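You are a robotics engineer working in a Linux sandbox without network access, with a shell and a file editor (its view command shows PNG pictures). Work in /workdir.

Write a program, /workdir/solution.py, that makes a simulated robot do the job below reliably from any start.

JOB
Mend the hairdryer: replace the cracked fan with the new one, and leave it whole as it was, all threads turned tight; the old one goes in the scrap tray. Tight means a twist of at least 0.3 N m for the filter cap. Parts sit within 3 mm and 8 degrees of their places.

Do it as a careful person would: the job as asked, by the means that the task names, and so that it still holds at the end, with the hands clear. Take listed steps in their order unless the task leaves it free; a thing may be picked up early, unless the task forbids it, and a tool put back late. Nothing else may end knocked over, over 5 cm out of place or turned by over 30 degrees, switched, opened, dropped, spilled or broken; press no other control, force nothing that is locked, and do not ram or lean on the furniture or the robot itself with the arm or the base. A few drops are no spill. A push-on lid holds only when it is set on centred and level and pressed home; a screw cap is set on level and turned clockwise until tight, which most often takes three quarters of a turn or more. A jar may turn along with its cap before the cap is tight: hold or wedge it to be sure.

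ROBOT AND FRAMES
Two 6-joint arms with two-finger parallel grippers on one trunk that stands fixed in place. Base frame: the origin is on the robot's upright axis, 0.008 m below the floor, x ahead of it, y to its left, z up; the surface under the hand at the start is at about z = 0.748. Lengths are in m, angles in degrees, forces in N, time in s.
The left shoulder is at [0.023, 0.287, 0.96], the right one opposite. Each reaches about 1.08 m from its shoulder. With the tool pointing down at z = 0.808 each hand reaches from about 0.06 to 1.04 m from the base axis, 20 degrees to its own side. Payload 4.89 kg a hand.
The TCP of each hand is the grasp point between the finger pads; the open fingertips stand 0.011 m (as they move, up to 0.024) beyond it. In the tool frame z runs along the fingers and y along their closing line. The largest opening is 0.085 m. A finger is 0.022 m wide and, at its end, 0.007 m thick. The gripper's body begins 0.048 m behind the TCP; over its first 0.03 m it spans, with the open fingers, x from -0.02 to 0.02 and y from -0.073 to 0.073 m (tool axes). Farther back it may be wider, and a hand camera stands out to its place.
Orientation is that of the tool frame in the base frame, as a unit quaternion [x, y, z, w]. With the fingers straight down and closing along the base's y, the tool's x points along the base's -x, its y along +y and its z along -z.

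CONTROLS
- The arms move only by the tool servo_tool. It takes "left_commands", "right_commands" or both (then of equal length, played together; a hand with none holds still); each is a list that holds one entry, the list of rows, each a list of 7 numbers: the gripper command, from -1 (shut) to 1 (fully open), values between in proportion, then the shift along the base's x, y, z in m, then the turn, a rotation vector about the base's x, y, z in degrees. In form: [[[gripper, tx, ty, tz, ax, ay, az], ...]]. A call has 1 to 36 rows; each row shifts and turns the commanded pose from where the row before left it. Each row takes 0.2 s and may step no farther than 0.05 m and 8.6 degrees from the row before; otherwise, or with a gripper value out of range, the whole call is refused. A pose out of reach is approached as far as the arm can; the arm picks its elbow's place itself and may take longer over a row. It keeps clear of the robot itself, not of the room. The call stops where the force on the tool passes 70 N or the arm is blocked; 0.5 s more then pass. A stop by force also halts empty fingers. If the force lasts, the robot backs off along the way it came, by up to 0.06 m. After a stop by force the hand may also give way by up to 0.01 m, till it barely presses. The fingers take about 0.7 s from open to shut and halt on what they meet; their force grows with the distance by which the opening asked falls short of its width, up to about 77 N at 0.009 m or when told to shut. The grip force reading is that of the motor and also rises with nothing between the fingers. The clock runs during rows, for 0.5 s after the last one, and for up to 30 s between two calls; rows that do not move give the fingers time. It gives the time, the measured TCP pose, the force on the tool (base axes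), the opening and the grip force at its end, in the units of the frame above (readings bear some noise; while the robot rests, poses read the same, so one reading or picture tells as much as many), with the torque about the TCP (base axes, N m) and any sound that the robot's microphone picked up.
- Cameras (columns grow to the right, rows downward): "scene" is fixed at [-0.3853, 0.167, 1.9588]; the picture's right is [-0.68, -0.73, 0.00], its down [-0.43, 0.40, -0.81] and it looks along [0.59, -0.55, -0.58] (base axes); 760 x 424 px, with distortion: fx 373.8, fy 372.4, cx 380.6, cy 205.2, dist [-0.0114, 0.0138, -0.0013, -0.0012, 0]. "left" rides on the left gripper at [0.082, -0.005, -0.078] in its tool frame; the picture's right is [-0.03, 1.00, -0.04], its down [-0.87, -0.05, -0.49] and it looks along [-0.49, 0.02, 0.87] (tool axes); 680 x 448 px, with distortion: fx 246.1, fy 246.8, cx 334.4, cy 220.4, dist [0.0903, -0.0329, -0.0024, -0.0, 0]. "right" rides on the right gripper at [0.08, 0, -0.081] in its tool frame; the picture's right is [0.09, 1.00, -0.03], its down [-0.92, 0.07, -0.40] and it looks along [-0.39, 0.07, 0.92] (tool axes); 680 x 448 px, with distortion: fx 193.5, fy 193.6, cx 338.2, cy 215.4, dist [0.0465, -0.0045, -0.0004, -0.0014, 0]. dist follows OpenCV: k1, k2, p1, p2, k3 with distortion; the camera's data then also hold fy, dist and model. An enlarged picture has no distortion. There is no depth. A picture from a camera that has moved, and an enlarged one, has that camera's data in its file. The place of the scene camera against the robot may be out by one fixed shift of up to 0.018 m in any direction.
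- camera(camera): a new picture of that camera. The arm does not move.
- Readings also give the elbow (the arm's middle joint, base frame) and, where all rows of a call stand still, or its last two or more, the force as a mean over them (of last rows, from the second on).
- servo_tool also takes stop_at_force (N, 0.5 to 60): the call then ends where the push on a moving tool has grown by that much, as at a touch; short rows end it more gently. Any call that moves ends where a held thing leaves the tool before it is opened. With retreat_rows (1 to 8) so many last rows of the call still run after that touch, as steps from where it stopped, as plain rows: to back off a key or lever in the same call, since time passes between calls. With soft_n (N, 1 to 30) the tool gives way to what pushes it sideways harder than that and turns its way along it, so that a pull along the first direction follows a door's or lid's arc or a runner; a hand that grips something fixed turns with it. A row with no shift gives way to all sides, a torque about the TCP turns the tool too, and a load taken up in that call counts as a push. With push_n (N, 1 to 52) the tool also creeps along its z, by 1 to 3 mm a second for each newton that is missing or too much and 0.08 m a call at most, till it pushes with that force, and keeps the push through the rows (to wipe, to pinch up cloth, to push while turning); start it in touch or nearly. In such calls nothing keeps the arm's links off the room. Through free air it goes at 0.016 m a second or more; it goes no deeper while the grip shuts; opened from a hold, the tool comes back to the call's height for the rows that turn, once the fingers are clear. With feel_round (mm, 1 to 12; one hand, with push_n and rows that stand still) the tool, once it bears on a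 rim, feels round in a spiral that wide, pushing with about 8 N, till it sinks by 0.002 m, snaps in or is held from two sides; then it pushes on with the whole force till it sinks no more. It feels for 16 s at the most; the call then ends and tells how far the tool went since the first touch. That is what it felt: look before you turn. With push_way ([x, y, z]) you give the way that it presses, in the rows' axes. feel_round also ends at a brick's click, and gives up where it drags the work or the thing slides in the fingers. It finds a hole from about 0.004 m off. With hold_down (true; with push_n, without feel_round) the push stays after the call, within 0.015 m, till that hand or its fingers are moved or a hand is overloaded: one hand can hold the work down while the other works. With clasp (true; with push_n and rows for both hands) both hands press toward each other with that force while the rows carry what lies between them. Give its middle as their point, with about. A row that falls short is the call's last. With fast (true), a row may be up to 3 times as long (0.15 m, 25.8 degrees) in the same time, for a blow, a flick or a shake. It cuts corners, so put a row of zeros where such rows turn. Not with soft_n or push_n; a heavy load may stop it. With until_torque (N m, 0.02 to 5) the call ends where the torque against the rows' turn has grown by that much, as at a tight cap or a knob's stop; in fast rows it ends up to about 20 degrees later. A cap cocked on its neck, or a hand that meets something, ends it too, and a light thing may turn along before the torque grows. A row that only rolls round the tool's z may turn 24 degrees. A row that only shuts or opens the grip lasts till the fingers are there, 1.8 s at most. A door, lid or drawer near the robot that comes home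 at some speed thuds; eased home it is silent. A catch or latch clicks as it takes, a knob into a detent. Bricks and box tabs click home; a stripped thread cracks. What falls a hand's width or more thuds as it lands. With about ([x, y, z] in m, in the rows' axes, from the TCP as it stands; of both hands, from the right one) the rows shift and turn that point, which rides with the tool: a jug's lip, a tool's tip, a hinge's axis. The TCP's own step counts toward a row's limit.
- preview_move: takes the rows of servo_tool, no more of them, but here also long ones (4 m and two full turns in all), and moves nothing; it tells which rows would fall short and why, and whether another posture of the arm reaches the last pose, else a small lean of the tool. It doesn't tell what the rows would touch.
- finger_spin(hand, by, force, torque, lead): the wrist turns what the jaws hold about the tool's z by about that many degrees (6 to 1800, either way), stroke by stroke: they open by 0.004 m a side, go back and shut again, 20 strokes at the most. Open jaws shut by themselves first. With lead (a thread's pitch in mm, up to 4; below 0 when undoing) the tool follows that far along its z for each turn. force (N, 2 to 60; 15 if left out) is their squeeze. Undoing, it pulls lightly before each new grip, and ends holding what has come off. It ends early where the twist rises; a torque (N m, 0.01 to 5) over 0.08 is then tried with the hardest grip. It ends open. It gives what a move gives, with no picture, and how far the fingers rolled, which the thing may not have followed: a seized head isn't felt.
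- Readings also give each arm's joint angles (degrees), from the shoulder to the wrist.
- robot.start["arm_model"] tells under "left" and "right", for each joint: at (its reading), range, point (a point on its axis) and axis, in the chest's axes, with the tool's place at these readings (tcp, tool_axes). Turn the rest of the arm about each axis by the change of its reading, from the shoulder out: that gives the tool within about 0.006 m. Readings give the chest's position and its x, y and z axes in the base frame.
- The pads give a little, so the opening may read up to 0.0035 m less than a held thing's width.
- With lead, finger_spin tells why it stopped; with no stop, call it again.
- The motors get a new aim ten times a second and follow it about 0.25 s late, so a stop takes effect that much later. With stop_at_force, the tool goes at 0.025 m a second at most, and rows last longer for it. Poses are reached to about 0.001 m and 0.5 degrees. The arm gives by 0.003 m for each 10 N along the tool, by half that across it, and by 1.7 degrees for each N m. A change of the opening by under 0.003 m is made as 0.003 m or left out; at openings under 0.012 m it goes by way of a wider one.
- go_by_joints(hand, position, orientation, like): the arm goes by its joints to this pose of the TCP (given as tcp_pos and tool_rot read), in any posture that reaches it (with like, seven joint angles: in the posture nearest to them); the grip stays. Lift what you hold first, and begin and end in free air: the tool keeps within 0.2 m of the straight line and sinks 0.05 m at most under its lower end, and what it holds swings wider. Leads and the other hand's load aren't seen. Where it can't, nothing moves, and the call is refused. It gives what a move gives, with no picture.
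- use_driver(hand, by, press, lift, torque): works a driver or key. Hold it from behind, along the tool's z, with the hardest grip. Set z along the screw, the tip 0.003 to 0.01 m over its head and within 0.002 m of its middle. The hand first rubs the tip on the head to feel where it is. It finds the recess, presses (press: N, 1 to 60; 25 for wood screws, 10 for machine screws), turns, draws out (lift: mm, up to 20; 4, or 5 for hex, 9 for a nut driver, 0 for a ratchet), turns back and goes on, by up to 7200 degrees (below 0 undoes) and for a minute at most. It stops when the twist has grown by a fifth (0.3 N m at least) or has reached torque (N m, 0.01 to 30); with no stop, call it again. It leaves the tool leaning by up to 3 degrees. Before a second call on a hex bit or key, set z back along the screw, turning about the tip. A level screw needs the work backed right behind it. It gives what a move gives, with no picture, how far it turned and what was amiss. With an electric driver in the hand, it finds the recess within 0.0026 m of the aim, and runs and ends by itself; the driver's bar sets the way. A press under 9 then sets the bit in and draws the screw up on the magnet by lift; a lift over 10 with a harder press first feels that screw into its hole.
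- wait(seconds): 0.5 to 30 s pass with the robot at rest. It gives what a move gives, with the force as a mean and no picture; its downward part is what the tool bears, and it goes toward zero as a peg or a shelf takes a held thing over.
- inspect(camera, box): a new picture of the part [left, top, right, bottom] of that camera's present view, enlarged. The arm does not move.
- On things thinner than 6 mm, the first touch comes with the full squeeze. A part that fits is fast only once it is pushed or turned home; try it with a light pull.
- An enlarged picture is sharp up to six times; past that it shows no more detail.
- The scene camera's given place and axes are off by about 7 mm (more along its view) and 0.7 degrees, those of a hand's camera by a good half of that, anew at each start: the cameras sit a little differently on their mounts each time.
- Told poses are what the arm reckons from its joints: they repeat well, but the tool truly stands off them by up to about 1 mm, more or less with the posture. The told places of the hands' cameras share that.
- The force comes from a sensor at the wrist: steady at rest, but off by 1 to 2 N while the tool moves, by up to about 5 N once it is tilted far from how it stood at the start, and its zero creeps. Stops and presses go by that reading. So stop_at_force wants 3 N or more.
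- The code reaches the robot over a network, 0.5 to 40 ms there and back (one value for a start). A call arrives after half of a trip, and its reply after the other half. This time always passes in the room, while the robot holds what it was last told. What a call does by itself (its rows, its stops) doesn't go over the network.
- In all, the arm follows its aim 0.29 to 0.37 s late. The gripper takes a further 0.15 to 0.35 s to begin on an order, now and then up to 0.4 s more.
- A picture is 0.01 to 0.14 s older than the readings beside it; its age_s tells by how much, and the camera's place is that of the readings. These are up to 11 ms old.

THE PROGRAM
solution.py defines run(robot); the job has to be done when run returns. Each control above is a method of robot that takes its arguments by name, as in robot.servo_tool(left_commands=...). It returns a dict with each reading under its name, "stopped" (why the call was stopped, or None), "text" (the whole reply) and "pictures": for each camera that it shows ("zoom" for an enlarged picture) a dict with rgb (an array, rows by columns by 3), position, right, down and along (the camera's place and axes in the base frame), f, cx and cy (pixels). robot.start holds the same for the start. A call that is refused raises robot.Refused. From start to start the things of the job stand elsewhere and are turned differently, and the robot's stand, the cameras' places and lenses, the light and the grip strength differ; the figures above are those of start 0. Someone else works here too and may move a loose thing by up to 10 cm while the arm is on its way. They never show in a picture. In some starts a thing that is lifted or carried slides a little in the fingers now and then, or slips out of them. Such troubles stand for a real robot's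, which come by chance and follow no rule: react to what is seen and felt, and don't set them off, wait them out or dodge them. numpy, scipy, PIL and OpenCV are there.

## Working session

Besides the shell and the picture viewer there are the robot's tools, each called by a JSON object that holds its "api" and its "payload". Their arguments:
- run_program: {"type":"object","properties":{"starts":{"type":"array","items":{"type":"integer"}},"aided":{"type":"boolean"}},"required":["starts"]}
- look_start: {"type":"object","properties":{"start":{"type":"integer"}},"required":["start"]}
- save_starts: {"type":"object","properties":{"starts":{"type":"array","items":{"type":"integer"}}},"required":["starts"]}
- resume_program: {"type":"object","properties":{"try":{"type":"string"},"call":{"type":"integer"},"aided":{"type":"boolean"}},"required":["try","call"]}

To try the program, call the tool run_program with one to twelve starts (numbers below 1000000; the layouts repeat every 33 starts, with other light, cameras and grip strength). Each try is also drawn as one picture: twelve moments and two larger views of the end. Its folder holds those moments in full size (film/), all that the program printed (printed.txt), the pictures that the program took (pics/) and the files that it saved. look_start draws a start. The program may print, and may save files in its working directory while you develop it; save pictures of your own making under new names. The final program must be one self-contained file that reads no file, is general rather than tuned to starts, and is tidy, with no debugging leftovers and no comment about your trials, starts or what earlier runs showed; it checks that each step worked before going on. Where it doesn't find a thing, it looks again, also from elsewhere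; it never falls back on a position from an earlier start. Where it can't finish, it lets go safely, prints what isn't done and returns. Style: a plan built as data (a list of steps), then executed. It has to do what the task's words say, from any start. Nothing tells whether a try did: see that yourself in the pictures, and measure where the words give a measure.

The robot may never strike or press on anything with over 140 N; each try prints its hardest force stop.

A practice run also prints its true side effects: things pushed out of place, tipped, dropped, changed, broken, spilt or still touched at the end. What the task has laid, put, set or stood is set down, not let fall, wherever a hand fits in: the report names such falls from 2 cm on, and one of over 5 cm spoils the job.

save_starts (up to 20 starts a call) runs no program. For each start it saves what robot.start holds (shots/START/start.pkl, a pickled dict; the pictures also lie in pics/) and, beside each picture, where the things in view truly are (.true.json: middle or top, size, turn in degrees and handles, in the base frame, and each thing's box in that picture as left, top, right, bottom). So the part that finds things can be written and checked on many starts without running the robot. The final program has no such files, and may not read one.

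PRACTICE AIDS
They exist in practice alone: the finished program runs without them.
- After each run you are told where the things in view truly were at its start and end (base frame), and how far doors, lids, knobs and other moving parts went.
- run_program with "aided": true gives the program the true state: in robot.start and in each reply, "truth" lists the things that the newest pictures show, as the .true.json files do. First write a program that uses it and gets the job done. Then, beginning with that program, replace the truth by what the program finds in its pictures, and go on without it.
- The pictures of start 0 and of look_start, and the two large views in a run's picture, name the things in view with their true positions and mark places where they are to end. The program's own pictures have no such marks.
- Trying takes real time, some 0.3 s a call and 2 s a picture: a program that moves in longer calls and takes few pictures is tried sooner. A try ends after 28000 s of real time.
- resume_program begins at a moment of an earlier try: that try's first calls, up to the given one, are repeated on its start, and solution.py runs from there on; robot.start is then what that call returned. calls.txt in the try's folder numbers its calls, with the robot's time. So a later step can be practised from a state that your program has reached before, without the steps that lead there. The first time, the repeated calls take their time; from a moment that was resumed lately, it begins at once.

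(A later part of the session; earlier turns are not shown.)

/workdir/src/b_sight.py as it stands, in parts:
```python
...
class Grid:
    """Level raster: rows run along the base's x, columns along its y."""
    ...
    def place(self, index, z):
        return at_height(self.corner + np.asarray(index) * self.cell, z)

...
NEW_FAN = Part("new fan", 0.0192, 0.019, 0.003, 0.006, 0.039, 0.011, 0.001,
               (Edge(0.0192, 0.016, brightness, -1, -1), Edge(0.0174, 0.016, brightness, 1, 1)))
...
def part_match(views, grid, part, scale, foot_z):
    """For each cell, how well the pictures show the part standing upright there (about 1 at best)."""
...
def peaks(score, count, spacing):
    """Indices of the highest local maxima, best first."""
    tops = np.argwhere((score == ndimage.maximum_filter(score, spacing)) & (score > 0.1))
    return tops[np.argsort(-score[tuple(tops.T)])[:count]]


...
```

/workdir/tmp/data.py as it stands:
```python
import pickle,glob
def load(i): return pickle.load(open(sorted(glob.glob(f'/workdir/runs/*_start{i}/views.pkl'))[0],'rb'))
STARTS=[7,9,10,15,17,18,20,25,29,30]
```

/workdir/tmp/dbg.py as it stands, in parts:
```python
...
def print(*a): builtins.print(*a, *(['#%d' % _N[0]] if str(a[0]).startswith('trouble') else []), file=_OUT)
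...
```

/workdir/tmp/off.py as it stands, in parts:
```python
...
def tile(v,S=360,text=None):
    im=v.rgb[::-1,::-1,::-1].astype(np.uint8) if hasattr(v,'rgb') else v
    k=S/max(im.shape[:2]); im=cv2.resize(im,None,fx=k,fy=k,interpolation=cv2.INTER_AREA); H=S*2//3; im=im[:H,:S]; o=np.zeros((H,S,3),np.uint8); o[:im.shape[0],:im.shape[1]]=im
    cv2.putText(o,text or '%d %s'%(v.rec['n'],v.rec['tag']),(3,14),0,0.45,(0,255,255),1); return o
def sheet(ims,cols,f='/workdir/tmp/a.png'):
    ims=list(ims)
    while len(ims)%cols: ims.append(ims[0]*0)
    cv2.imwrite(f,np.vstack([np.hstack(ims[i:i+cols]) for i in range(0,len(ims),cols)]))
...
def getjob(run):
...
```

```bash
cd /workdir && cat src/e_job.py | head -330
```

```text
# --------------------------------------------------------------------------- the job

@dataclass
class Hold:
    """How a part sits in a hand; points and directions are in the tool frame."""
    part: Part
    foot: np.ndarray
    pitch: float            # of the tool, at which the part hangs upright
    width: float
    height: float

    @property
    def axis(self):
        return UP @ tool_axes(0.0, self.pitch)

    @property
    def middle(self):
        return self.foot + self.height / 2 * self.axis

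    @property
    def rims(self):
        lower = self.foot + self.width / 2 * heading(np.arange(0.0, 360.0, 45.0)) @ tool_axes(0.0, self.pitch)
        return np.vstack([lower, lower + self.height * self.axis])


class Job:
    """The steps of the repair and the handling that they share."""

    def __init__(self, robot):
        readings = dict(robot.start)
        self.troubles = (Failed, robot.Refused)
        self.arms = [Arm(robot, name, readings) for name in ("left", "right")]
        self.middle = np.array([0.8, np.mean([arm.position[1] for arm in self.arms]), 0.0])
        self.shifts = itertools.cycle([(0.0, 0.0), (-0.06, 0.09), (-0.06, -0.09)])
        self.views, self.bench, self.planner = [], None, None
        self.near_arm = None    # the one on the dryer's side; it feels all heights, so that they compare well

    # ---- looking

    def overview(self, middle):
        """Pictures from high above, all around a point, with both hands."""
        views = []
        for arm in self.arms:
            arm.grip(FULL_OPENING)
            arm.follow([arm.rest])
        for arm in self.arms:
            for ahead, aside in ((-0.14, 0.26), (0.0, 0.26), (0.14, 0.26), (0.14, 0.08), (0.0, 0.06), (-0.14, 0.08)):
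                position = at_height(middle, SURVEY_HEIGHT) + [ahead, arm.side * aside, 0.0]
                while not arm.posture(position, 0.0, 0.0, FULL_OPENING)[0][0]:
                    position -= 0.005 * heading(arm.bearing(position))
                arm.follow([np.r_[position, 0.0, 0.0]])
                views.append(arm.look())
            arm.follow([arm.rest])
        return views

    def survey(self):
        """Find the dryer and the tray, and map what stands around them."""
        middle = self.middle + [*next(self.shifts), 0.0]
        self.views += self.overview(middle)
        top = find_dryer(self.views, middle)
        if top is None:
            raise Failed("the hairdryer is not to be seen")
        self.near_arm = min(self.arms, key=lambda arm: apart(arm.shoulder, top))
        self.map_bench(top, top[2] - USUAL_SCALE * DRYER_HEIGHT)

    def map_bench(self, top, table_z):
        self.bench = Bench(self.views, top, table_z)
        self.planner = Planner(self.arms, self.bench)

    def measure(self):
        """Feel the heights of cap and table, and set both cameras right by the cap."""
        top = at_height(self.bench.top, self.feel_height(self.bench.top))
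        table_z = self.feel_height(*self.planner.parking_places(CAP))
        scale = (top[2] - table_z) / DRYER_HEIGHT
        if not 0.88 < scale < 1.15:
            raise Failed("the heights that were felt do not fit the hairdryer")
        for arm in sorted(self.arms, key=lambda arm: arm is not self.near_arm):
            views = []
            for turned, distance in ((-120, 0.05), (-40, 0.13), (40, 0.05), (120, 0.13)):
                self.go_and_look([arm], top, distance, turned)
                views.append(arm.look(top, 0.042))
            top = calibrate_camera(arm, views, top, scale, arm is not self.near_arm)
        self.map_bench(top, table_z)

    def touch(self, aims, liking=0.0):
        """Set the shut fingertips on one of the aims."""
        arm = self.near_arm
        pose = best_of([self.planner.pose(arm, 0, aims, SHUT_TIP, 0.0, liking, headroom=0.03, touching=True)], "feel")
        self.go(pose, above=0.035)
        arm.grip(0.0)
        if not arm.touch_down(0.052):
            raise Failed("the fingertips met nothing")
        return arm

    def feel_height(self, aims, liking=0.0):
        arm = self.touch(aims, liking)
        height = arm.point(SHUT_TIP)[2]
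        arm.shift(0.02 * UP)
        return height

    def go_and_look(self, arms, aim, distance, turned=0.0, aside=0.0):
        """Take one of the hands to where its camera sees aim past the fingers."""
        pose = self.planner.viewpoint(arms, aim, distance, turned, aside)
        self.go(pose)
        pose.arm.grip(FULL_OPENING)
        return pose.arm

    def locate(self, arm, part, near, within):
        """Where the hand's camera sees the part's foot, upright around near, or None."""
        scale = self.bench.scale
        view = arm.look(near + scale * part.height / 2 * UP, within + 0.8 * part.height + 0.5 * part.radius)
        fits = [fit_part(view, part, scale, foot) for foot in likely_feet(view, part, scale, near, within, 3)]
        for fit in sorted(fits, key=lambda fit: -fit.match):
            if within <= 0.03:
                return fit.foot if fit.match > 0.55 else None
            foot = self.locate(arm, part, fit.foot, 0.015) if fit.match > 0.3 else None
            if foot is not None:
                return foot
        return None

    def search(self, part, near=None):
        """Look for a part where it most likely stands, then all over the bench and in any position."""
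        bench = self.bench
        bench.forget(part)
        if near is None:
            grid = Grid(bench.top, np.array([0.19, 0.28]), 0.0016)
            score = part_match(self.views, grid, part, bench.scale, bench.table_z)
            near = grid.place(np.unravel_index(score.argmax(), score.shape), bench.table_z)
        foot = self.locate(self.go_and_look(self.arms, near, 0.25), part, near, 0.12)
        if foot is None:
            self.search_all_over(part)
        else:
            bench.note(part, foot)
        bench.account_for(bench.cells_of(bench.part_block(part), 0.02))

    def search_all_over(self, part):
        raise Failed(f"the {part.name} is not to be found")

    def sight_axis(self, part):
        """The dryer has some play in its stand: see by its topmost part where its axis is now."""
        bench = self.bench
        for turned in (0, 90, -90):
            arm = self.go_and_look([self.near_arm], bench.seat(part), part.height + 0.05, turned, aside=0.02)
            foot = self.locate(arm, part, bench.seat(part), 0.01)
            if foot is not None:
                bench.top = at_height(foot, bench.top[2])
                return
        raise Failed(f"the {part.name} is not to be seen on the hairdryer")

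    def sight_tray(self):
        """See that the tray is where it was, or else where it is now."""
        bench = self.bench
        view = self.go_and_look(self.arms, bench.tray.top, 0.2, aside=0.06).look()
        tray = find_tray([view], bench.grid, bench.table_z)
        if tray is None or apart(tray.top, bench.tray.top) > 0.012:
            self.stand_clear()
            bench.find_tray(self.overview(self.middle))

    def see_in_hand(self, arm):
        """Whether the part has slid or tipped between the fingers; if so, note how it sits now."""
        hold, scale = arm.holds, self.bench.scale
        if abs(hold.pitch - arm.pitch) > 45.0:
            return False
        part, foot = hold.part, arm.point(hold.foot)
        view = arm.look(arm.point(hold.middle), 0.012 + 0.6 * part.height + 0.6 * part.radius)
        fits = [fit_part(view, part, scale, guess, free_height=True, hinge=arm.axes[:, 1])
                for sunk in (0.0, 0.005) for guess in likely_feet(view, part, scale, foot - sunk * UP, 0.01)]
        fit = max(fits, key=lambda fit: fit.match, default=None)
        unmoved = fit_part(view, part, scale, foot, axis=arm.axes @ hold.axis)
        if fit is None or fit.match < 0.55 or (unmoved.match > fit.match - 0.15 and apart(unmoved.foot, foot) < 0.001):
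            return False
        hold.foot = (fit.foot - arm.position) @ arm.axes * [1.0, 0.0, 1.0]
        pitch = arm.pitch + np.degrees(np.arcsin(fit.axis @ heading(arm.yaw)))
        if abs(pitch - hold.pitch) > 2.0:
            hold.pitch = pitch
        return True

    # ---- handling

    def go(self, pose, above=0.0):
        """Take one hand to a pose, with the other out of its way."""
        for arm in self.arms:
            if arm is not pose.arm:
                self.retire(arm)
        self.planner.travel(pose, above)

    def retire(self, arm):
        self.planner.travel(Pose(arm, None, arm.rest[:3], 0.0, 0.0, 0.0))

    def width(self, part):
        return 2 * self.bench.scale * part.radius

    def grasp_point(self, part, pitch):
        """Where the part's foot is in the tool frame when it is properly held."""
        lean = np.sin(np.radians(pitch))
        drop = part.tips_at + 0.011 * (1 - lean) * lean
        return np.array([0.011 * lean, 0.0, tip_length(self.width(part))]) - drop * UP @ tool_axes(0.0, pitch)

    def grasp(self, arm, pitch, part, feet, liking=0.0, **around):
        """The best pose in which the hand holds the part upright with its foot at one of these places."""
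        return self.planner.pose(arm, pitch, feet, self.grasp_point(part, pitch), self.width(part) + JAW_PLAY, liking,
                                 touching=self.bench.at_dryer(feet), handled=part, **around)

    def clear_height(self, part):
        """By how much open fingers must rise to be well over the part."""
        return self.bench.scale * part.height - part.tips_at + 0.02

    def pick(self, part, goals, liking):
        """Take an upright part, best in a way that also brings it to one of the goals."""
        bench, poses = self.bench, []
        foot = bench.feet[part]
        for arm, pitch in itertools.product(self.arms, range(PITCHES[-1] + 1)):
            take = self.grasp(arm, pitch, part, foot)
            if take:
                poses.append(replace(take, score=take.score - 0.015))
                if pitch in (PITCHES[:2] if bench.at_dryer(goals) else PITCHES):
                    poses.append(together(take, self.grasp(arm, pitch, part, goals, liking)))
        pose = best_of(poses, f"take the {part.name}")
        self.go_over(pose, part)
        seen = self.locate(pose.arm, part, foot, 0.025)
        if seen is None:
            self.search(part, foot)
        elif apart(seen, foot) > 0.004:
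            bench.note(part, seen)
        else:
            self.close_on(replace(pose, position=pose.position + seen - foot), part, seen)

    def pick_fallen(self, part):
        """Take a part that is not upright across its middle, best at a pitch that leaves room to right it."""
        bench, poses = self.bench, []
        axis, middle = bench.fallen[part], bench.middle(part)
        point = (tip_length(self.width(part)) - np.clip(part.height / 2 - 0.009, 0.0, 0.012)) * UP
        toward = np.degrees(np.arctan2(axis[1], axis[0]))
        stray = min(90.0, 8.0 / max(np.linalg.norm(axis[:2]), 0.01))
        for arm, way, pitch in itertools.product(self.arms, (1, -1), (*QUARTER_TURN, -25, 0, 10, 20, 30)):
            upright = pitch + way * tilt_of(axis)
            quarters_left = np.ceil((abs(upright - np.clip(upright, *QUARTER_TURN)) - 6.0) / 90.0)
            poses.append(self.planner.pose(arm, pitch, middle, point, self.width(part) + JAW_PLAY, -0.028 * quarters_left,
                                           yaw_range=(toward + 90.0 * (1 - way), stray),
                                           touching=apart(middle, bench.top) < 0.07, handled=part))
        pose = best_of(poses, f"take the fallen {part.name}")
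        self.go_over(pose, part)
        self.close_on(pose, part, bench.feet[part], axis)

    def go_over(self, pose, part):
        pose.arm.grip(self.width(part) + JAW_PLAY)
        self.go(pose, self.clear_height(part))

    def close_on(self, pose, part, foot, axis=UP):
        """From above the part, go down around it and grip it."""
        arm = pose.arm
        arm.grip(self.width(part) + JAW_PLAY)
        arm.settle(at_height(pose.position, arm.position[2]), pose.yaw, pose.pitch)
        if arm.touch_down(arm.position[2] - pose.position[2], force=6.0):
            raise Failed(f"the fingers met something beside the {part.name}")
        arm.settle(pose.position, pose.yaw, pose.pitch)
        arm.grip(self.width(part) - part.squeeze)
        if abs(arm.opening - self.width(part)) > 0.0035:
            arm.grip(self.width(part) + JAW_PLAY)
            raise Failed(f"the fingers did not get hold of the {part.name}")
        lean = np.degrees(np.arctan2(axis @ heading(pose.yaw), axis[2]))
        arm.holds = Hold(part, (foot - arm.position) @ arm.axes * [1.0, 0.0, 1.0], pose.pitch + lean, arm.opening,
                         self.bench.scale * part.height)

    def is_fast(self, arm):
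        """Whether the held part resists a light pull."""
        start = arm.position
        for _ in range(2):
            arm.shift(0.0035 * UP, step=0.001)
            arm.stay(3)
            fast = arm.force[2] - arm.free_force[2] < -2.0
            if fast:
                break
        arm.shift((start - arm.position) * UP, step=0.001)
        return fast

    def take(self, part, goals, liking):
        """The hand that holds the part, once it has been found and picked up."""
        bench = self.bench
        for _ in range(6):
            for arm in self.arms:
                if arm.holds and arm.holds.part is part:
                    if bench.on_dryer(part) and self.is_fast(arm):
                        raise Failed(f"the {part.name} is fast on the hairdryer")
                    bench.forget(part)
                    return arm
            if part not in bench.feet:
                self.search_all_over(part)
            if part in bench.fallen:
                self.pick_fallen(part)
            else:
                self.pick(part, goals, liking)
        raise Failed(f"the {part.name} is not where it was seen")

    def placing(self, arm, goals, liking=0.0):
        """The best pose that sets the held part on one of the goals, upright or as near to it as can be; or None."""
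        hold, at_dryer = arm.holds, self.bench.at_dryer(goals)
        for lean, swing in ((0, ()), (90, QUARTER_TURN[:1]), (-90, QUARTER_TURN[1:]), (180, ())):
            exact = wrapped(hold.pitch - lean)
            pitch = np.clip(exact, *QUARTER_TURN)
            if abs(exact - pitch) > 7.0 or (at_dryer and abs(hold.pitch) > 13.0):
                continue
            rest = self.bench.scale * hold.part.rest_height(lean) * UP
            pose = self.planner.pose(arm, pitch, goals + rest, hold.middle, hold.width + JAW_PLAY, liking,
                                     arm.yaw - arm.bearing(arm.position), swing=swing, touching=at_dryer)
            if pose:
                return replace(pose, aim=pose.aim - rest)
        return None

    def carry(self, arm, goals, liking=0.0):
        """Bring the held part over the best of the goals. Gives the pose that sets it there, or None."""
        above = 0.008 + (self.bench.scale * arm.holds.part.entry if self.bench.at_dryer(goals) else TRAY_RIM)
        pose = self.placing(arm, goals, liking)
        for _ in range(3):
            if pose:
                self.go(pose, above)
            if not (pose and self.see_in_hand(arm)):
                break
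            pose = self.placing(arm, pose.aim)
        return pose

    def bring(self, part, goals, liking=0.0):
        """Get the part over one of the goals; by way of the table where that takes another grip or the other hand."""
        for _ in range(6):
            arm = self.take(part, goals, liking)
            pose = self.carry(arm, goals, liking)
            if pose:
                return pose
```

```bash
cd /workdir && cat src/e_job.py | tail -n +331; cat tmp/dbg.py tmp/off.py tmp/res.py tmp/sm.sh tmp/show.py tmp/ed.py
```

```text
            self.park(arm)
        raise Failed(f"no hand can bring the {part.name} to its place")

    def lower(self, pose):
        """Lower the held part till it bears on something; how far above the pose the hand then is."""
        arm = pose.arm
        arm.settle(at_height(pose.position, arm.position[2]), pose.yaw, pose.pitch)
        if not arm.touch_down(arm.position[2] - pose.position[2] + 0.012):
            raise Failed(f"the {arm.holds.part.name} met nothing to stand on")
        return arm.position[2] - pose.position[2]

    def open_jaws(self, arm):
        hold, arm.holds = arm.holds, None
        arm.grip(hold.width + JAW_PLAY)

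    def release(self, arm):
        part = arm.holds.part
        self.open_jaws(arm)
        arm.shift(self.clear_height(part) * UP, step=0.01)

    def set_down(self, pose):
        """Set the held part down on the table or in the tray, and see it there."""
        bench, arm, hold = self.bench, pose.arm, pose.arm.holds
        if abs(self.lower(pose)) > 0.012:
            bench.bare &= apart(bench.grid.points(0.0), pose.aim) > 0.04
            raise Failed(f"something is in the way where the {hold.part.name} was to stand")
        foot, axis = arm.point(hold.foot), arm.axes @ hold.axis
        self.release(arm)
        if tilt_of(axis) > 45.0:
            self.examine(hold.part, foot + hold.height / 2 * axis)
            return
        seen = self.locate(arm, hold.part, pose.aim, 0.025)
        if seen is None:
            self.search(hold.part, pose.aim)
        else:
            bench.note(hold.part, seen)

    def park(self, arm):
        part = arm.holds.part
        self.set_down(best_of([self.carry(arm, *self.planner.parking_places(part))], f"set the {part.name} down"))

    def let_go(self):
        """After a setback: set down what the hands hold, take them clear, and trust no fallen part's place."""
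        if self.bench is None:
            return
        for arm in sorted(self.arms, key=lambda arm: arm.holds is not None):
            with suppress(*self.troubles):
                if arm.holds and arm.holds.part in self.bench.feet:
                    self.open_jaws(arm)
                if arm.position[2] < SURVEY_HEIGHT - 0.08:
                    arm.shift(0.05 * UP, step=0.01)
            for _ in range(3):
                with suppress(*self.troubles):
                    if arm.holds:
                        self.park(arm)
            with suppress(*self.troubles):
                if arm.holds and arm.touch_down(arm.position[2] - self.bench.table_z):
                    self.release(arm)
        for part in list(self.bench.fallen):
            self.bench.forget(part)
        with suppress(*self.troubles):
            self.stand_clear()

    # ---- steps

    def cap_stroke(self):
        """The poses at both ends of a turning stroke on the cap, the lower yaw first, and the angle between them."""
        foot, point = self.bench.seat(CAP) + CAP.proud / 2 * UP, self.grasp_point(CAP, 0.0)
        low, high = max((self.planner.stroke(arm, foot, point, self.width(CAP) + JAW_PLAY) for arm in self.arms),
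                        key=lambda ends: ends[0].score)
        if np.isinf(low.score):
            raise Failed("no hand has room to turn the filter cap")
        return low, high, high.yaw - low.yaw

    def unscrew(self):
        """Turn the cap anticlockwise, stroke by stroke, till it comes away."""
        if not self.bench.on_dryer(CAP):
            return
        start, _, angle = self.cap_stroke()
        arm = start.arm
        self.go_over(start, CAP)
        for turned in np.arange(0.0, MOST_CAP_TURN, angle):
            self.close_on(start, CAP, self.bench.seat(CAP) + min(turned / 360 * THREAD_PITCH, CAP.proud) * UP)
            if arm.play([[0, 0, THREAD_PITCH * TURN_STEP / 360, 0, 0, TURN_STEP]] * round(angle / TURN_STEP))["stopped"]:
                raise Failed("the filter cap does not turn")
            if not self.is_fast(arm):
                self.bench.forget(CAP)
                return
            self.open_jaws(arm)
        raise Failed("the filter cap does not come off")

    def put_aside(self, part):
        """Get the part to stand upright on the table."""
        bench = self.bench
        for _ in range(6):
            if part in bench.feet and part not in bench.fallen and bench.plate.outside(bench.feet[part]) > part.radius:
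                return
            self.park(self.take(part, *self.planner.parking_places(part)))
        raise Failed(f"the {part.name} does not stand upright")

    def pull_fan(self):
        """Pull the cracked fan off its shaft while the other hand presses the dryer into its stand."""
        bench, planner = self.bench, self.planner
        if not bench.on_dryer(OLD_FAN):
            return
        self.sight_axis(OLD_FAN)
        seat, spot = bench.seat(OLD_FAN), bench.dryer_block(0.093, HANDLE_DEPTH).top
        pairs = []
        for (puller, helper), pitch in itertools.product((self.arms, self.arms[::-1]), PITCHES):
            at_tray = self.grasp(puller, pitch, OLD_FAN, *bench.tray_places())
            for helper_pitch, turned in itertools.product((20, 30, 40, 50), (-40, 0, 40)):
                press = planner.pose(helper, helper_pitch, spot, SHUT_CORNER, 0.0, turned=turned, touching=True)
                if press:
                    balls = helper.posture(press.position, press.yaw, press.pitch, 0.0)[1][0]
                    pull = together(self.grasp(puller, pitch, OLD_FAN, seat, other_balls=balls), press)
                    if pull:
                        pairs.append((pull.score + (0.2 * at_tray.score if at_tray else -0.002), pull, press))
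        if not pairs:
            raise Failed("the two hands have no room at the hairdryer")
        _, pull, press = max(pairs, key=lambda pair: pair[0])
        press.arm.grip(0.0)
        pull.arm.grip(self.width(OLD_FAN) + JAW_PLAY)
        self.go(press, above=0.015)
        if not press.arm.touch_down(0.025) or abs(press.arm.point(SHUT_CORNER)[2] - spot[2]) > 0.008:
            raise Failed("the fingertips did not find the hairdryer's handle")
        press.arm.stay(10, push_n=28, push_way=[0, 0, -1], hold_down=True)
        planner.travel(pull, above=0.03)
        self.close_on(pull, OLD_FAN, seat)
        stuck = pull.arm.shift(0.02 * UP, step=0.001, stop_at_force=50)["stopped"]
        pull.arm.stay(3)
        if stuck or pull.arm.force[2] - pull.arm.free_force[2] < -3.0:
            pull.arm.settle(pull.position, pull.yaw, pull.pitch)
            raise Failed("the cracked fan does not come off")
        bench.forget(OLD_FAN)
        press.arm.shift(0.022 * UP, step=0.01)

    def scrap(self):
        """Lay the cracked fan in the tray."""
        bench = self.bench
        self.set_down(self.bring(OLD_FAN, *bench.tray_places()))
        self.sight_tray()
        if OLD_FAN not in bench.feet or bench.tray.outside(bench.middle(OLD_FAN)) > -0.012:
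            raise Failed("the cracked fan is not in the scrap tray")

    def fit(self, part, onto):
        """Put a part on the dryer, feeling round for its seat while it comes to rest too high."""
        self.sight_axis(onto)
        seat = self.bench.seat(part) + part.proud * UP
        pose = self.bring(part, seat)
        arm = pose.arm
        for offset in (np.zeros(3), *0.0018 * heading(np.arange(0.0, 720.0, 144.0))):
            pose = replace(pose, position=seat + offset - tool_axes(pose.yaw, pose.pitch) @ arm.holds.foot)
            too_high = self.lower(pose) > SEAT_PLAY
            if too_high and not self.see_in_hand(arm):
                arm.stay(5, push_n=10, feel_round=2, push_way=[0, 0, -1])
                too_high = arm.position[2] - pose.position[2] > SEAT_PLAY
                arm.shift(0.001 * UP)
            if not too_high:
                self.release(arm)
                self.bench.note(part, seat)
                return
            arm.shift(0.004 * UP, step=0.002)
        raise Failed(f"the {part.name} does not go into its seat")

    def check_height(self, part):
        """Feel that the part is all the way down."""
        top = self.bench.seat(part) + self.bench.scale * part.height * UP
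        if abs(self.feel_height(top) - top[2]) > 0.0015:
            raise Failed(f"the {part.name} is not at the height that it had")

    def press_fan(self):
        """Press the new fan's hub with shut fingertips till it snaps on, and try it with a light pull."""
        self.sight_axis(NEW_FAN)
        seat = self.bench.seat(NEW_FAN)
        hub = seat + self.bench.scale * NEW_FAN.height * UP
        arm = self.touch(hub)
        if abs(arm.point(SHUT_TIP)[2] - hub[2]) > 0.004:
            raise Failed("the new fan's hub is not where it should be")
        for _ in range(20):
            heard = arm.play([[0, 0, -0.0012, 0, 0, 0]] + [np.zeros(6)] * 3).get("heard")
            if "snap" in str(heard) or arm.force[2] - arm.free_force[2] > 57.0:
                break
        arm.shift(0.035 * UP, step=0.01)
        pose = best_of([self.grasp(arm, 0, NEW_FAN, seat)], "try the new fan")
        self.go_over(pose, NEW_FAN)
        self.close_on(pose, NEW_FAN, seat)
        if not self.is_fast(arm):
            raise Failed("the new fan is still loose")
        self.release(arm)

    def tighten(self):
        """Run the cap down its thread, then turn it on in small steps till the wrist feels the full twist."""
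        _, start, angle = self.cap_stroke()
        arm, seat = start.arm, self.bench.seat(CAP)
        self.go_over(start, CAP)
        for _ in np.arange(0.0, MOST_CAP_TURN, angle):
            self.close_on(start, CAP, seat)
            stroke = [[0, 0, 0, 0, 0, -TURN_STEP / 3]] * round(3 * angle / TURN_STEP)
            if arm.play(stroke, push_n=4, until_torque=0.15)["stopped"]:
                self.open_jaws(arm)
                self.close_on(start, CAP, seat)
                for _ in range(90):
                    arm.play([[0, 0, 0, 0, 0, -0.5]] + [np.zeros(6)] * 2)
                    if arm.twist > CAP_TWIST:
                        print(f"the filter cap took a twist of {arm.twist:.2f} N m")
                        self.release(arm)
                        return
            self.open_jaws(arm)
        raise Failed("the filter cap does not get tight")

    def stand_clear(self):
        for arm in sorted(self.arms, key=lambda arm: -arm.position[2]):
            self.retire(arm)


@dataclass(frozen=True)
class Step:
    what: str
    action: object
    parts: tuple = ()
    remedy: tuple = ()      # steps to go through anew before it is tried again


UNSCREW = Step("unscrew the filter cap", Job.unscrew)
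CAP_ASIDE = Step("put the filter cap aside", Job.put_aside, (CAP,))
GUARD_ASIDE = Step("put the fan guard aside, with the lint filter on it", Job.put_aside, (GUARD,))
SIGHT_TRAY = Step("see where the scrap tray is", Job.sight_tray)
FAN_ASIDE = Step("put the new fan aside", Job.put_aside, (NEW_FAN,))
FAN_ON = Step("put the new fan on the shaft", Job.fit, (NEW_FAN, MOTOR))
GUARD_ON = Step("put the fan guard and the lint filter back", Job.fit, (GUARD, NEW_FAN))
CAP_ON = Step("set the filter cap on its thread", Job.fit, (CAP, GUARD))

PLAN = [
    Step("look the bench over", Job.survey),
    Step("measure the hairdryer", Job.measure),
    Step("find the new fan", Job.search, (NEW_FAN,)),
    UNSCREW,
    CAP_ASIDE,
    GUARD_ASIDE,
    SIGHT_TRAY,
    Step("pull the cracked fan off", Job.pull_fan),
    Step("lay the cracked fan in the scrap tray", Job.scrap, remedy=(SIGHT_TRAY,)),
    FAN_ON,
    Step("press the new fan home", Job.press_fan, remedy=(FAN_ASIDE, FAN_ON)),
    GUARD_ON,
    Step("feel that guard and filter are seated", Job.check_height, (GUARD,), remedy=(GUARD_ASIDE, GUARD_ON)),
    CAP_ON,
    Step("screw the filter cap tight", Job.tighten, remedy=(UNSCREW, CAP_ASIDE, CAP_ON)),
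    Step("feel that the filter cap is home", Job.check_height, (CAP,)),
    Step("take the hands clear", Job.stand_clear),
]


def run(robot):
    job, to_do, setbacks = Job(robot), list(PLAN), Counter()
    while to_do and max(setbacks.values(), default=0) < TRIES:
        step = to_do[0]
        print(step.what)
        try:
            step.action(job, *step.parts)
            to_do.pop(0)
        except job.troubles as trouble:
            print(f"trouble: {trouble}")
            job.let_go()
            setbacks[step] += 1
            to_do[:0] = step.remedy
    for step in to_do:
        print(f"not done: {step.what}")
    if not to_do:
        print("the hairdryer is mended")


# ---- development only
import pickle, time as _t, traceback, builtins, io
np.set_printoptions(precision=1, suppress=True, linewidth=200)
_LOG = []; _TH = {}; _N = [0]; _JOB = []
class _Robot:
    def __init__(s, r): s._r = r; s.start = r.start; s.Refused = r.Refused; s._note(r.start)
    def _note(s, rep):
        t = rep.get('truth')
        for x in (t or []):
            o = _TH.get(x['name']); held = [a.holds.part.name for a in (_JOB[0].arms if _JOB else []) if a.holds]
            if any('guard' in h for h in held): held += ['lint filter', 'fan guard']
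            if o and 'centre' in x and 'centre' in o and any(k in x['name'] for k in ('fan','filter','tray','hairdryer')) and x['name'] not in held and np.linalg.norm(np.subtract(x['centre'], o['centre'])) > 0.008:
                print('      #%d MOVED' % _N[0], x['name'], o['centre'], '->', x['centre'], 'tilt', x['tilt'])
            if 'centre' in x: _TH[x['name']] = x
        s.last_truth = t
    def __getattr__(s, n):
        f = getattr(s._r, n)
        def g(**k):
            rep = f(**k); _N[0] += 1; s._note(rep)
            ex = {a: b for a, b in rep.items() if not a.startswith(('left', 'right', 'chest', 'text', 'pictures', 'truth', 'time', 'stopped'))}
            st = rep.get('stopped')
            if n == 'servo_tool' and ex or (st and 'force on the tool changed' not in st):
                h = 'left' if 'left_commands' in k else 'right'
                print('      #%d' % _N[0], {a: b for a, b in k.items() if 'commands' not in a}, st and st[:70], ex, rep.get(h + '_contact_force'), rep.get(h + '_torque'))
            return rep
        return g
def _tname(part): return {'bare fan guard': 'fan guard'}.get(part.name, part.name)
def _true(part):
    x = _TH.get(_tname(part))
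    return (at_height(x['centre'], x['foot_top_z'][0]), x['tilt']) if x else (np.full(3, np.nan), None)
def _wrap(cls, name, after):
    f = getattr(cls, name)
    def g(self, *a, **k):
        r = f(self, *a, **k); after(self, r, *a, **k); return r
    setattr(cls, name, g)
def _look(arm, v, at=None, radius=None):
    _LOG.append(dict(n=_N[0], pic=dict(v.picture), hand=arm.name, p=arm.position, axes=arm.axes, w=arm.opening, at=at, radius=radius, truth=arm.robot.last_truth,
                     shift=arm.camera_shift, turn=arm.camera_turn, holds=arm.holds and arm.holds.part.name,
                     feet=bool(_JOB) and {p.name: f for p, f in _JOB[0].bench.feet.items()},
                     tag=[f.name for f in traceback.extract_stack()[:-2] if f.name not in ('overview', 'g') and f.name[0] != '<'][-1]))
_wrap(Arm, 'look', _look)
def _loc(job, r, arm, part, near, within, *a, **k):
    if 'part' not in _LOG[-1]: _LOG[-1].update(part=part.name, near=near, within=within)
    print('    #%d locate' % _N[0], arm.name, part.name, within, None if r is None else 'vs guess %s vs truth %s' % ((r - near) * 1e3, (r - _true(part)[0]) * 1e3))
_wrap(Job, 'locate', _loc)
_sih = Job.see_in_hand
def _see(job, arm):
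    h = arm.holds; f0 = h.foot.copy(); p0 = h.pitch; n = len(_LOG); r = _sih(job, arm)
    if len(_LOG) > n: _LOG[-1].update(part=h.part.name, near=arm.point(f0))
    print('    #%d in hand' % _N[0], h.part.name, 'SLID %s %.0f' % ((h.foot - f0) * 1e3, h.pitch - p0) if r else '', 'vs truth', (arm.point(h.foot) - _true(h.part)[0]) * 1e3, _true(h.part)[1])
    return r
Job.see_in_hand = _see
_wrap(Planner, 'travel', lambda p, r, pose, above=0: pose.aim is not None and print('    #%d travel' % _N[0], pose.arm.name, (pose.aim - p.bench.top) * 1e3, 'yaw %.0f pitch %.0f score %.1f' % (pose.yaw, pose.pitch, pose.score * 1e3)))
_wrap(Job, 'lower', lambda j, r, pose: print('    #%d lower %.1f' % (_N[0], r * 1e3), pose.arm.force))
_wrap(Job, 'feel_height', lambda j, r, aims, *a: print('    #%d felt %.1f' % (_N[0], (r - np.atleast_2d(aims)[0, 2]) * 1e3)))
_wrap(Job, 'is_fast', lambda j, r, arm: print('    #%d fast' % _N[0], r))
_wrap(Job, 'close_on', lambda j, r, pose, part, *a: print('    #%d close' % _N[0], part.name, 'w %.1f of %.1f' % (pose.arm.opening * 1e3, j.width(part) * 1e3), pose.arm.read('grasp_force'), pose.arm.force - pose.arm.free_force))
def _mb(j, r, top, tz):
    _JOB[:] = [j]
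    t = _TH.get('filter cap')
    print('    bench', top * 1e3, 'table %.1f scale %.3f heading %.1f' % (tz * 1e3, j.bench.scale, j.bench.heading), t and (t['centre'], t['foot_top_z']), _TH.get('new fan', {}).get('foot_top_z'))
_wrap(Job, 'map_bench', _mb)
_run = run
_OUT = io.StringIO()
def print(*a): builtins.print(*a, *(['#%d' % _N[0]] if str(a[0]).startswith('trouble') else []), file=_OUT)
def _save():
    open('log.txt', 'w').write(_OUT.getvalue())
    for v in _LOG: v['pic']['rgb'] = cv2.imencode('.png', np.asarray(v['pic']['rgb']))[1]
    b = _JOB and _JOB[0].bench
    pickle.dump(dict(views=_LOG, bench=b and dict(top=b.top, table_z=b.table_z, scale=b.scale, heading=b.heading)), open('log.pkl', 'wb'))
def run(robot):
    t0 = _t.process_time()
    try:
        _run(_Robot(robot))
    except Exception:
        print(traceback.format_exc()[-900:])
    finally:
        print('calls', _N[0], 'cpu %.0f' % (_t.process_time() - t0))
        _save()
import sys,glob,time; sys.path.insert(0,'/workdir/tmp')
from data import *
exec(compile(''.join(open(f).read() for f in sorted(glob.glob('/workdir/src/[a-z]_*.py'))),'sol','exec'))
np.set_printoptions(precision=2,suppress=True,linewidth=200)
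class FA:
    def __init__(s,n): s.name=n; s.camera_shift=np.zeros(3); s.camera_turn=np.zeros(3); s.opening=0.085
def get(i):
    d=load(i); arms={n:FA(n) for n in('left','right')}; V={}
    for v in d['views']:
        a=arms[v['hand']]; a.position=v['p']; a.axes=v['axes']; a.opening=v.get('w',0.085)
        V.setdefault(v['tag'],[]).append(View(v['pic'],a))
    return V,d['truth']
def getlog(run):
    d=pickle.load(open(sorted(glob.glob(f'/workdir/runs/{run}/log.pkl'))[-1],'rb')); out=[]
    for v in d['views']:
        a=FA(v['hand']); a.position=v['p']; a.axes=v['axes']; a.opening=v['w']; a.camera_shift=v['shift']; a.camera_turn=v['turn']
        v['pic']['rgb']=cv2.imdecode(v['pic']['rgb'],1)
        w=View(v['pic'],a); w.rec=v; w.th={x['name']:x for x in v['truth'] or []}; out.append(w)
    return out,d['bench']
PARTS={p.name:p for p in globals().values() if isinstance(p,Part)}
def tile(v,S=360,text=None):
    im=v.rgb[::-1,::-1,::-1].astype(np.uint8) if hasattr(v,'rgb') else v
    k=S/max(im.shape[:2]); im=cv2.resize(im,None,fx=k,fy=k,interpolation=cv2.INTER_AREA); H=S*2//3; im=im[:H,:S]; o=np.zeros((H,S,3),np.uint8); o[:im.shape[0],:im.shape[1]]=im
    cv2.putText(o,text or '%d %s'%(v.rec['n'],v.rec['tag']),(3,14),0,0.45,(0,255,255),1); return o
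def sheet(ims,cols,f='/workdir/tmp/a.png'):
    ims=list(ims)
    while len(ims)%cols: ims.append(ims[0]*0)
    cv2.imwrite(f,np.vstack([np.hstack(ims[i:i+cols]) for i in range(0,len(ims),cols)]))
import types,re
def getjob(run):
    V,b=getlog(run); n=int(re.search(r'start(\d+)',run).group(1))
    st=pickle.load(open(f'/workdir/shots/{n%33}/start.pkl','rb')); job=Job(types.SimpleNamespace(start=st,Refused=KeyError))
    for a in job.arms:
        last=[v for v in V if v.rec['hand']==a.name][-1]; a.camera_shift=last.rec['shift']; a.camera_turn=last.rec['turn']
        for v in V:
            if v.rec['hand']==a.name: v.arm=a
    job.views=[v for v in V if v.rec['tag']=='survey']; job.map_bench(b['top'],b['table_z'])
    th={}
    for v in V: th.update(v.th)
    return job,V,th
import json
def shot(n):
    th={}
    for f in glob.glob(f'/workdir/shots/{n}/pics/*.true.json'):
        d=json.load(open(f)); d=d if isinstance(d,list) else next(v for v in d.values() if isinstance(v,list))
        for x in d:
            if 'centre' in x: th[(x['name'],tuple(x['centre']))]=x
    return list(th.values())


def restore(robot, run):
    """rebuild the Job of an earlier try from its log"""
    robot = _Robot(robot); d = pickle.load(open(f'/workdir/runs/{run}/log.pkl', 'rb'))
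    st = pickle.load(open('/workdir/shots/0/start.pkl', 'rb'))
    robot.start.setdefault('arm_model', st['arm_model'])
    robot.start['pictures'] = {n: robot.camera(camera=n)['pictures'][n] for n in ('left', 'right')}
    job = Job(robot); arms = {a.name: a for a in job.arms}
    for v in d['views']:
        a = arms[v['hand']]; a.camera_shift, a.camera_turn = v['shift'], v['turn']
        if v['tag'] == 'survey' and len(job.views) < 12:
            v['pic']['rgb'] = cv2.imdecode(v['pic']['rgb'], 1); w = View(v['pic'], a); w.tcp, w.tool, w.opening = v['p'], v['axes'], v['w']; job.views.append(w)
        for x in v['truth'] or []: _TH.setdefault(x['name'], x)
    job.map_bench(d['bench']['top'], d['bench']['table_z'])
    job.near_arm = min(job.arms, key=lambda arm: apart(arm.shoulder, job.bench.top))
    for a in job.arms: a.asked_opening = a.opening
    for p in (CAP, GUARD, OLD_FAN, NEW_FAN): job.bench.feet[p] = _true(p)[0]
    return job
def experiment(f):
    def run(robot):
        try: f(robot)
        except Exception: print(traceback.format_exc()[-900:])
        _save()
    return run
#!/bin/sh
# summary of a run's logs
for d in /workdir/runs/$1_start*; do echo "== $(basename $d) $(tail -2 $d/log.txt | tr '\n' ' ') lower: $(grep ' lower ' $d/log.txt | awk '{printf "%s ",$3}') felt: $(grep ' felt ' $d/log.txt | awk '{printf "%s ",$3}') $(grep -o 'twist of [0-9.]*' $d/log.txt)" | cut -c1-260; grep -E "MOVED|SLID|trouble|Error|leant|thud|crack'" $d/log.txt | cut -c1-150 | head -${2:-6}; done
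from off import *
# show.py run first last [size]
V,b=getlog(sys.argv[1]); S=int(sys.argv[4]) if len(sys.argv)>4 else 360
sheet([tile(v,S) for v in V if int(sys.argv[2])<=v.rec['n']<=int(sys.argv[3])],1600//S)
import re
def sub(path,old,new):
    s=open(path).read(); assert s.count(old)==1,(s.count(old),old[:60]); open(path,'w').write(s.replace(old,new))
def redef(path,name,new):
    """replace a top-level def/class, or a method (name starts with a dot)"""
    s=open(path).read()
    if name.startswith('.'):
        m=re.search(r'^(    @\w+\n)?    def '+name[1:]+r'\(.*?(?=^    def |^    @|^\S|\Z)',s,re.S|re.M); 
    else:
        m=re.search(r'^(@[^\n]+\n)?(def|class) '+name+r'\b.*?(?=^\S|\Z)',s,re.S|re.M)
    assert m,name
    tail=re.search(r'\n*\Z',m.group(0)).group(0)
    open(path,'w').write(s[:m.start()]+(new.strip('\n')+tail if new else '')+s[m.end():])
```

```bash
cd /workdir && sed -n 250,258p src/a_arm.py; sed -n '/put the new fan on/,$p' runs/027_start22/log.txt | cut -c1-170 | head -90
```

```text
        """A picture from the hand's camera: the whole view, or a ball around a point, enlarged."""
        if at is None:
            return View(self.robot.camera(camera=self.name)["pictures"][self.name], self)
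        first = self.first_view
        sight = first.sights(first.tcp + first.tool @ ((at - self.position) @ self.axes))
        u, v = first.pixels(sight + radius * np.vstack([np.eye(3), -np.eye(3)]))
        rows, columns = first.rgb.shape[:2]
        box = np.clip([u.min(), v.min(), u.max(), v.max()], [0, 0, 20, 20], [columns - 20, rows - 20, columns, rows])
        return View(self.robot.inspect(camera=self.name, box=box.astype(int).tolist())["pictures"]["zoom"], self)
put the new fan on the shaft
    #339 travel left [  0.    0.  -39.5] yaw -26 pitch 0 score 24.2
    #340 locate left motor 0.01 vs guess [-0.2 -0.1  0. ] vs truth [nan nan nan]
    #350 travel left [-103.3 -217.  -182.6] yaw -15 pitch 10 score 19.5
    #351 locate left new fan 0.025 vs guess [-0.7 -0.4  0. ] vs truth [ 0.4  0.4 -0.3]
    #360 close new fan w 38.0 of 39.4 32.0 [0.3 0.3 0. ]
    #369 travel left [  0.   0. -39.] yaw 2 pitch 10 score 22.2
    #370 in hand new fan  vs truth [-0.1  0.6  0.4] 0
    #374 lower 7.9 [-0.6 -0.2  2.1]
    #375 in hand new fan  vs truth [-0.1 -0.3  0.2] 0
      #376 {'push_n': 10, 'feel_round': 2, 'push_way': [0, 0, -1]} None {'the left tool went since the first touch': [-0.0007, -0.0008, -0.0001]} [1.3, 1.3, 8.0] [-0.04, 
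press the new fan home
    #387 travel left [  0.   0. -40.] yaw -26 pitch 0 score 24.2
    #389 locate left new fan 0.01 vs guess [ 1.  -0.6  0. ] vs truth [ 0.4  0.2 -0.7]
    #397 travel left [  0.    0.  -20.5] yaw -26 pitch 0 score 24.2
    #428 travel left [  0.   0. -40.] yaw -26 pitch 0 score 24.2
    #436 close new fan w 38.0 of 39.4 32.4 [0.1 0.3 0.2]
    #441 fast False
trouble: the new fan is still loose #441
put the new fan aside
    #460 travel left [ -1.    0.6 -39. ] yaw -26 pitch 0 score 28.4
    #461 locate left new fan 0.025 vs guess [-0.1 -0.5  0. ] vs truth [0.4 0.3 0.3]
    #470 close new fan w 38.0 of 39.4 32.5 [-0.4 -0.2  0.1]
    #475 fast False
    #484 travel left [   9.1 -124.9 -182.6] yaw -34 pitch 0 score 23.6
    #485 in hand new fan  vs truth [-0.2  0.4 -0. ] 0
    #486 lower 0.1 [0.4 0.  1.7]
    #489 locate left new fan 0.025 vs guess [ 0.6 -0.1  0. ] vs truth [ 0.1  0.2 -0.3]
put the new fan on the shaft
    #495 travel left [  0.    0.  -39.5] yaw -26 pitch 0 score 24.2
    #497 locate left motor 0.01 vs guess [-0.7  0.5  0. ] vs truth [nan nan nan]
    #504 travel left [  10.4 -125.6 -182.6] yaw -34 pitch 0 score 28.4
    #505 locate left new fan 0.025 vs guess [-0.   0.1  0. ] vs truth [ 0.1  0.3 -0.3]
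    #514 close new fan w 38.0 of 39.4 32.5 [ 0.1 -0.3 -0.3]
    #520 travel left [  0.   0. -39.] yaw -26 pitch 0 score 24.2
    #521 in hand new fan  vs truth [ 0.3  0.2 -0.4] 0
    #525 lower -0.3 [0.1 0.4 1.6]
press the new fan home
    #532 travel left [  0.   0. -40.] yaw -26 pitch 0 score 24.2
    #534 locate left new fan 0.01 vs guess [ 0.2 -0.3  0. ] vs truth [ 1.   0.5 -0.7]
    #539 travel left [  0.    0.  -20.5] yaw -26 pitch 0 score 24.2
    #567 travel left [  0.   0. -40.] yaw -26 pitch 0 score 24.2
    #576 close new fan w 38.0 of 39.4 32.8 [ 0.1 -0.3  0. ]
    #581 fast False
trouble: the new fan is still loose #581
put the new fan aside
    #594 travel left [ -0.2   0.3 -39. ] yaw -26 pitch 0 score 28.4
    #595 locate left new fan 0.025 vs guess [ 0.2 -0.2  0. ] vs truth [-0.1  0.6  0.3]
    #601 close new fan w 38.0 of 39.4 33.6 [-0.3 -0.5  0.2]
    #606 fast False
    #609 travel left [   9.6 -125.2 -182.6] yaw -34 pitch 0 score 23.6
    #610 in hand new fan  vs truth [0.4 0.4 0.9] 0
    #611 lower 0.5 [-0.4  0.3  1.5]
    #614 locate left new fan 0.025 vs guess [-0.1  0.   0. ] vs truth [ 0.5  0.3 -0.3]
put the new fan on the shaft
    #615 travel left [  0.    0.  -39.5] yaw -26 pitch 0 score 24.2
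    #617 locate left motor 0.01 vs guess [-0.5  0.1  0. ] vs truth [nan nan nan]
    #624 travel left [  10.  -125.3 -182.6] yaw -34 pitch 0 score 28.4
    #625 locate left new fan 0.025 vs guess [ 0.3 -0.1  0. ] vs truth [ 0.8  0.2 -0.3]
    #634 close new fan w 38.0 of 39.4 32.7 [0.1 0.1 0. ]
    #640 travel left [  0.   0. -39.] yaw -26 pitch 0 score 24.2
    #641 in hand new fan  vs truth [ 0.5  0.1 -0.4] 0
    #644 lower -0.4 [-0.3 -0.2  1.3]
press the new fan home
    #651 travel left [  0.   0. -40.] yaw -26 pitch 0 score 24.2
    #653 locate left new fan 0.01 vs guess [0.6 0.  0. ] vs truth [ 0.   0.6 -0.7]
    #658 travel left [  0.    0.  -20.5] yaw -26 pitch 0 score 24.2
    #686 travel left [  0.   0. -40.] yaw -26 pitch 0 score 24.2
    #693 close new fan w 38.0 of 39.4 32.6 [-0.3 -0.2  0.5]
    #698 fast False
trouble: the new fan is still loose #698
put the new fan aside
    #711 travel left [ -0.6  -0.  -39. ] yaw -26 pitch 0 score 28.4
    #712 locate left new fan 0.025 vs guess [ 0.2 -0.2  0. ] vs truth [-0.3  0.4  0.3]
    #721 close new fan w 38.0 of 39.4 33.3 [ 0.5 -0.3 -0.1]
    #726 fast False
      #731 {} stopped in row 6 (left hand): the held thing left the tool; the comman {} [-0.9, 0.6, 0.3] [-0.09, -0.1, -0.03]
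trouble: the new fan slipped out of the fingers #731
put the new fan aside
trouble: the new fan is not to be found #740
put the new fan aside
trouble: the new fan is not to be found #744
put the new fan aside
trouble: the new fan is not to be found #747
put the new fan aside
trouble: the new fan is not to be found #750
not done: put the new fan aside
not done: put the new fan on the shaft
not done: press the new fan home
not done: put the fan guard and the lint filter back
```

```bash
cd /workdir && for s in 16 24; do sed -n '/find the new fan/,$p' runs/027_start$s/log.txt | cut -c1-170 | head -12; done; sed -n '/put the filter cap aside/,$p' runs/027_start12/log.txt | cut -c1-170 | head -30
```

```text
find the new fan
    #114 travel left [  70.8  192.  -178. ] yaw -19 pitch 0 score 24.2
    #115 locate left new fan 0.12 None
trouble: the new fan is not to be found #115
find the new fan
    #128 travel left [  70.8  192.  -178. ] yaw -19 pitch 0 score 24.2
    #129 locate left new fan 0.12 None
trouble: the new fan is not to be found #129
find the new fan
    #140 travel left [  70.8  192.  -178. ] yaw -19 pitch 0 score 24.2
    #141 locate left new fan 0.12 None
trouble: the new fan is not to be found #141
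find the new fan
    #127 travel left [  78.8  196.8 -180.8] yaw -42 pitch 10 score 21.7
    #128 locate left new fan 0.12 None
trouble: the new fan is not to be found #128
find the new fan
    #144 travel left [  78.8  196.8 -180.8] yaw -42 pitch 10 score 21.7
    #145 locate left new fan 0.12 None
trouble: the new fan is not to be found #145
find the new fan
    #157 travel left [  78.8  196.8 -180.8] yaw -42 pitch 10 score 21.7
    #158 locate left new fan 0.12 None
trouble: the new fan is not to be found #158
put the filter cap aside
      #224 {} None {'heard': 'thud'} [0.4, 0.3, -0.5] [-0.03, 0.04, 0.0]
trouble: the filter cap slipped out of the fingers #224
      #225 MOVED filter cap [0.681, 0.087, 0.812] -> [0.507, 0.189, 0.443] tilt 76
      #225 {} stopped in row 1 (right hand): the held thing left the tool; the comma {} [-0.6, -0.4, 0.6] [0.06, -0.09, -0.01]
put the filter cap aside
trouble: the filter cap is not to be found #225
      #226 MOVED filter cap [0.507, 0.189, 0.443] -> [0.766, 0.085, 0.044] tilt 81
      #226 {} None {'heard': 'thud, thud'} [-0.8, 0.0, 1.1] [-0.01, -0.12, -0.01]
      #227 MOVED filter cap [0.766, 0.085, 0.044] -> [0.767, 0.081, 0.037] tilt 90
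put the filter cap aside
trouble: the filter cap is not to be found #233
put the filter cap aside
trouble: the filter cap is not to be found #238
put the filter cap aside
trouble: the filter cap is not to be found #241
not done: put the filter cap aside
not done: put the fan guard aside, with the lint filter on it
not done: see where the scrap tray is
not done: pull the cracked fan off
not done: lay the cracked fan in the scrap tray
not done: put the new fan on the shaft
not done: press the new fan home
not done: put the fan guard and the lint filter back
not done: feel that guard and filter are seated
not done: set the filter cap on its thread
not done: screw the filter cap tight
not done: feel that the filter cap is home
not done: take the hands clear
calls 244 cpu 13
```

```bash
cd /workdir && ls runs/027_start22; sed -n 395,430p runs/027_start22/calls.txt | cut -c1-220; for s in 25 10 28 13 14 19 21 23; do grep -A6 'press the new fan' runs/027_start$s/log.txt | grep -E "snap|-2[01]\.[0-9]\]|-19\.[0-9]\]" | cut -c1-140; done
```

```text
calls.txt
film
film.png
log.pkl
log.txt
pics
printed.txt
solution.py
395 589.6 s servo_tool
396 590.5 s servo_tool
397 591.3 s servo_tool
398 592.6 s servo_tool
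399 594.5 s servo_tool
400 600.1 s servo_tool
401 601.6 s servo_tool
402 603.1 s servo_tool
403 604.5 s servo_tool
404 606.0 s servo_tool
405 607.5 s servo_tool
406 609.0 s servo_tool
407 610.5 s servo_tool
408 612.0 s servo_tool
409 613.5 s servo_tool
410 614.9 s servo_tool
411 616.4 s servo_tool
412 617.9 s servo_tool
413 619.4 s servo_tool
414 620.9 s servo_tool
415 622.4 s servo_tool
416 623.9 s servo_tool
417 625.3 s servo_tool
418 626.8 s servo_tool
419 628.3 s servo_tool
420 629.8 s servo_tool
421 631.3 s servo_tool
422 633.1 s servo_tool
423 634.0 s servo_tool
424 634.9 s servo_tool
425 635.8 s servo_tool
426 636.7 s servo_tool
427 637.6 s servo_tool
428 638.5 s servo_tool
429 639.3 s servo_tool
430 640.2 s servo_tool
    #515 travel left [  0.    0.  -21.1] yaw -24 pitch 0 score 24.2
    #432 travel left [  0.    0.  -19.7] yaw -27 pitch 0 score 24.2
      #439 {} None {'heard': 'snap'} [-1.1, 0.6, 8.7] [-0.02, 0.01, -0.01]
    #443 travel right [  0.    0.  -21.3] yaw 29 pitch 0 score 24.2
      #461 {} None {'heard': 'snap'} [-3.2, -0.8, 30.8] [0.0, 0.23, 0.01]
    #416 travel right [  0.    0.  -21.2] yaw 30 pitch 0 score 24.2
      #423 {} None {'heard': 'snap'} [-0.9, 0.1, 8.4] [-0.07, 0.01, -0.01]
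    #442 travel left [  0.    0.  -20.1] yaw -25 pitch 0 score 24.2
      #455 {} None {'heard': 'snap'} [-3.1, 0.9, 23.1] [0.09, 0.27, 0.05]
    #471 travel right [  0.    0.  -20.5] yaw 26 pitch 0 score 24.2
      #484 {} None {'heard': 'snap'} [-3.2, -0.9, 20.2] [-0.1, 0.1, 0.02]
    #477 travel right [  0.    0.  -20.6] yaw 29 pitch 0 score 24.2
      #500 {} None {'heard': 'snap'} [-6.9, -3.4, 40.0] [-0.13, 0.17, 0.0]
    #474 travel left [  0.    0.  -19.8] yaw -18 pitch 0 score 24.2
      #497 {} None {'heard': 'snap'} [-5.9, 1.6, 41.0] [0.03, 0.08, 0.03]
```

```bash
cd /workdir/tmp && cat > t20.py <<'E'
from off import *
ims=[]
for r in ('027_start16','027_start24'):
    job,V,th=getjob(r); b=job.bench
    print(r, 'true', (np.array(th['new fan']['centre'])-b.top)*1e3, th['new fan']['tilt'])
    grid = Grid(b.top, np.array([0.19, 0.28]), 0.0016)
    score = part_match(job.views, grid, NEW_FAN, b.scale, b.table_z)
    for i in peaks(score,6,10): print((grid.place(i,b.table_z)-b.top)*1e3, score[tuple(i)])
    ims+= [tile(v,520) for v in V if v.rec['tag']=='locate'][:1]+[tile(V[k],520) for k in (1,4)]
sheet(ims,3)
E
python t20.py
```

```text
027_start16 true [-133.37  -15.95 -169.1 ] 0
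[  72.4  193.6 -178. ] 0.20035877218901255
[  88.4 -139.2 -178. ] 0.19975888950968945
[-135.6  -19.2 -178. ] 0.18252719882502866
[ -20.4 -280.  -178. ] 0.1513698409011956
[ 170.  -188.8 -178. ] 0.14453406621626388
[  16.4   46.4 -178. ] 0.1417552389790495
027_start24 true [  98.67 -138.56 -170.6 ] 0
[  82.   198.4 -180.8] 0.22005936489555888
[ 101.2 -136.  -180.8] 0.1954120325372814
[  14.8  196.8 -180.8] 0.1935682648565353
[  16.4  176.  -180.8] 0.17995878116023287
[ -36.4   41.6 -180.8] 0.1610430209166491
[ -15.6  155.2 -180.8] 0.16102093541008167
```

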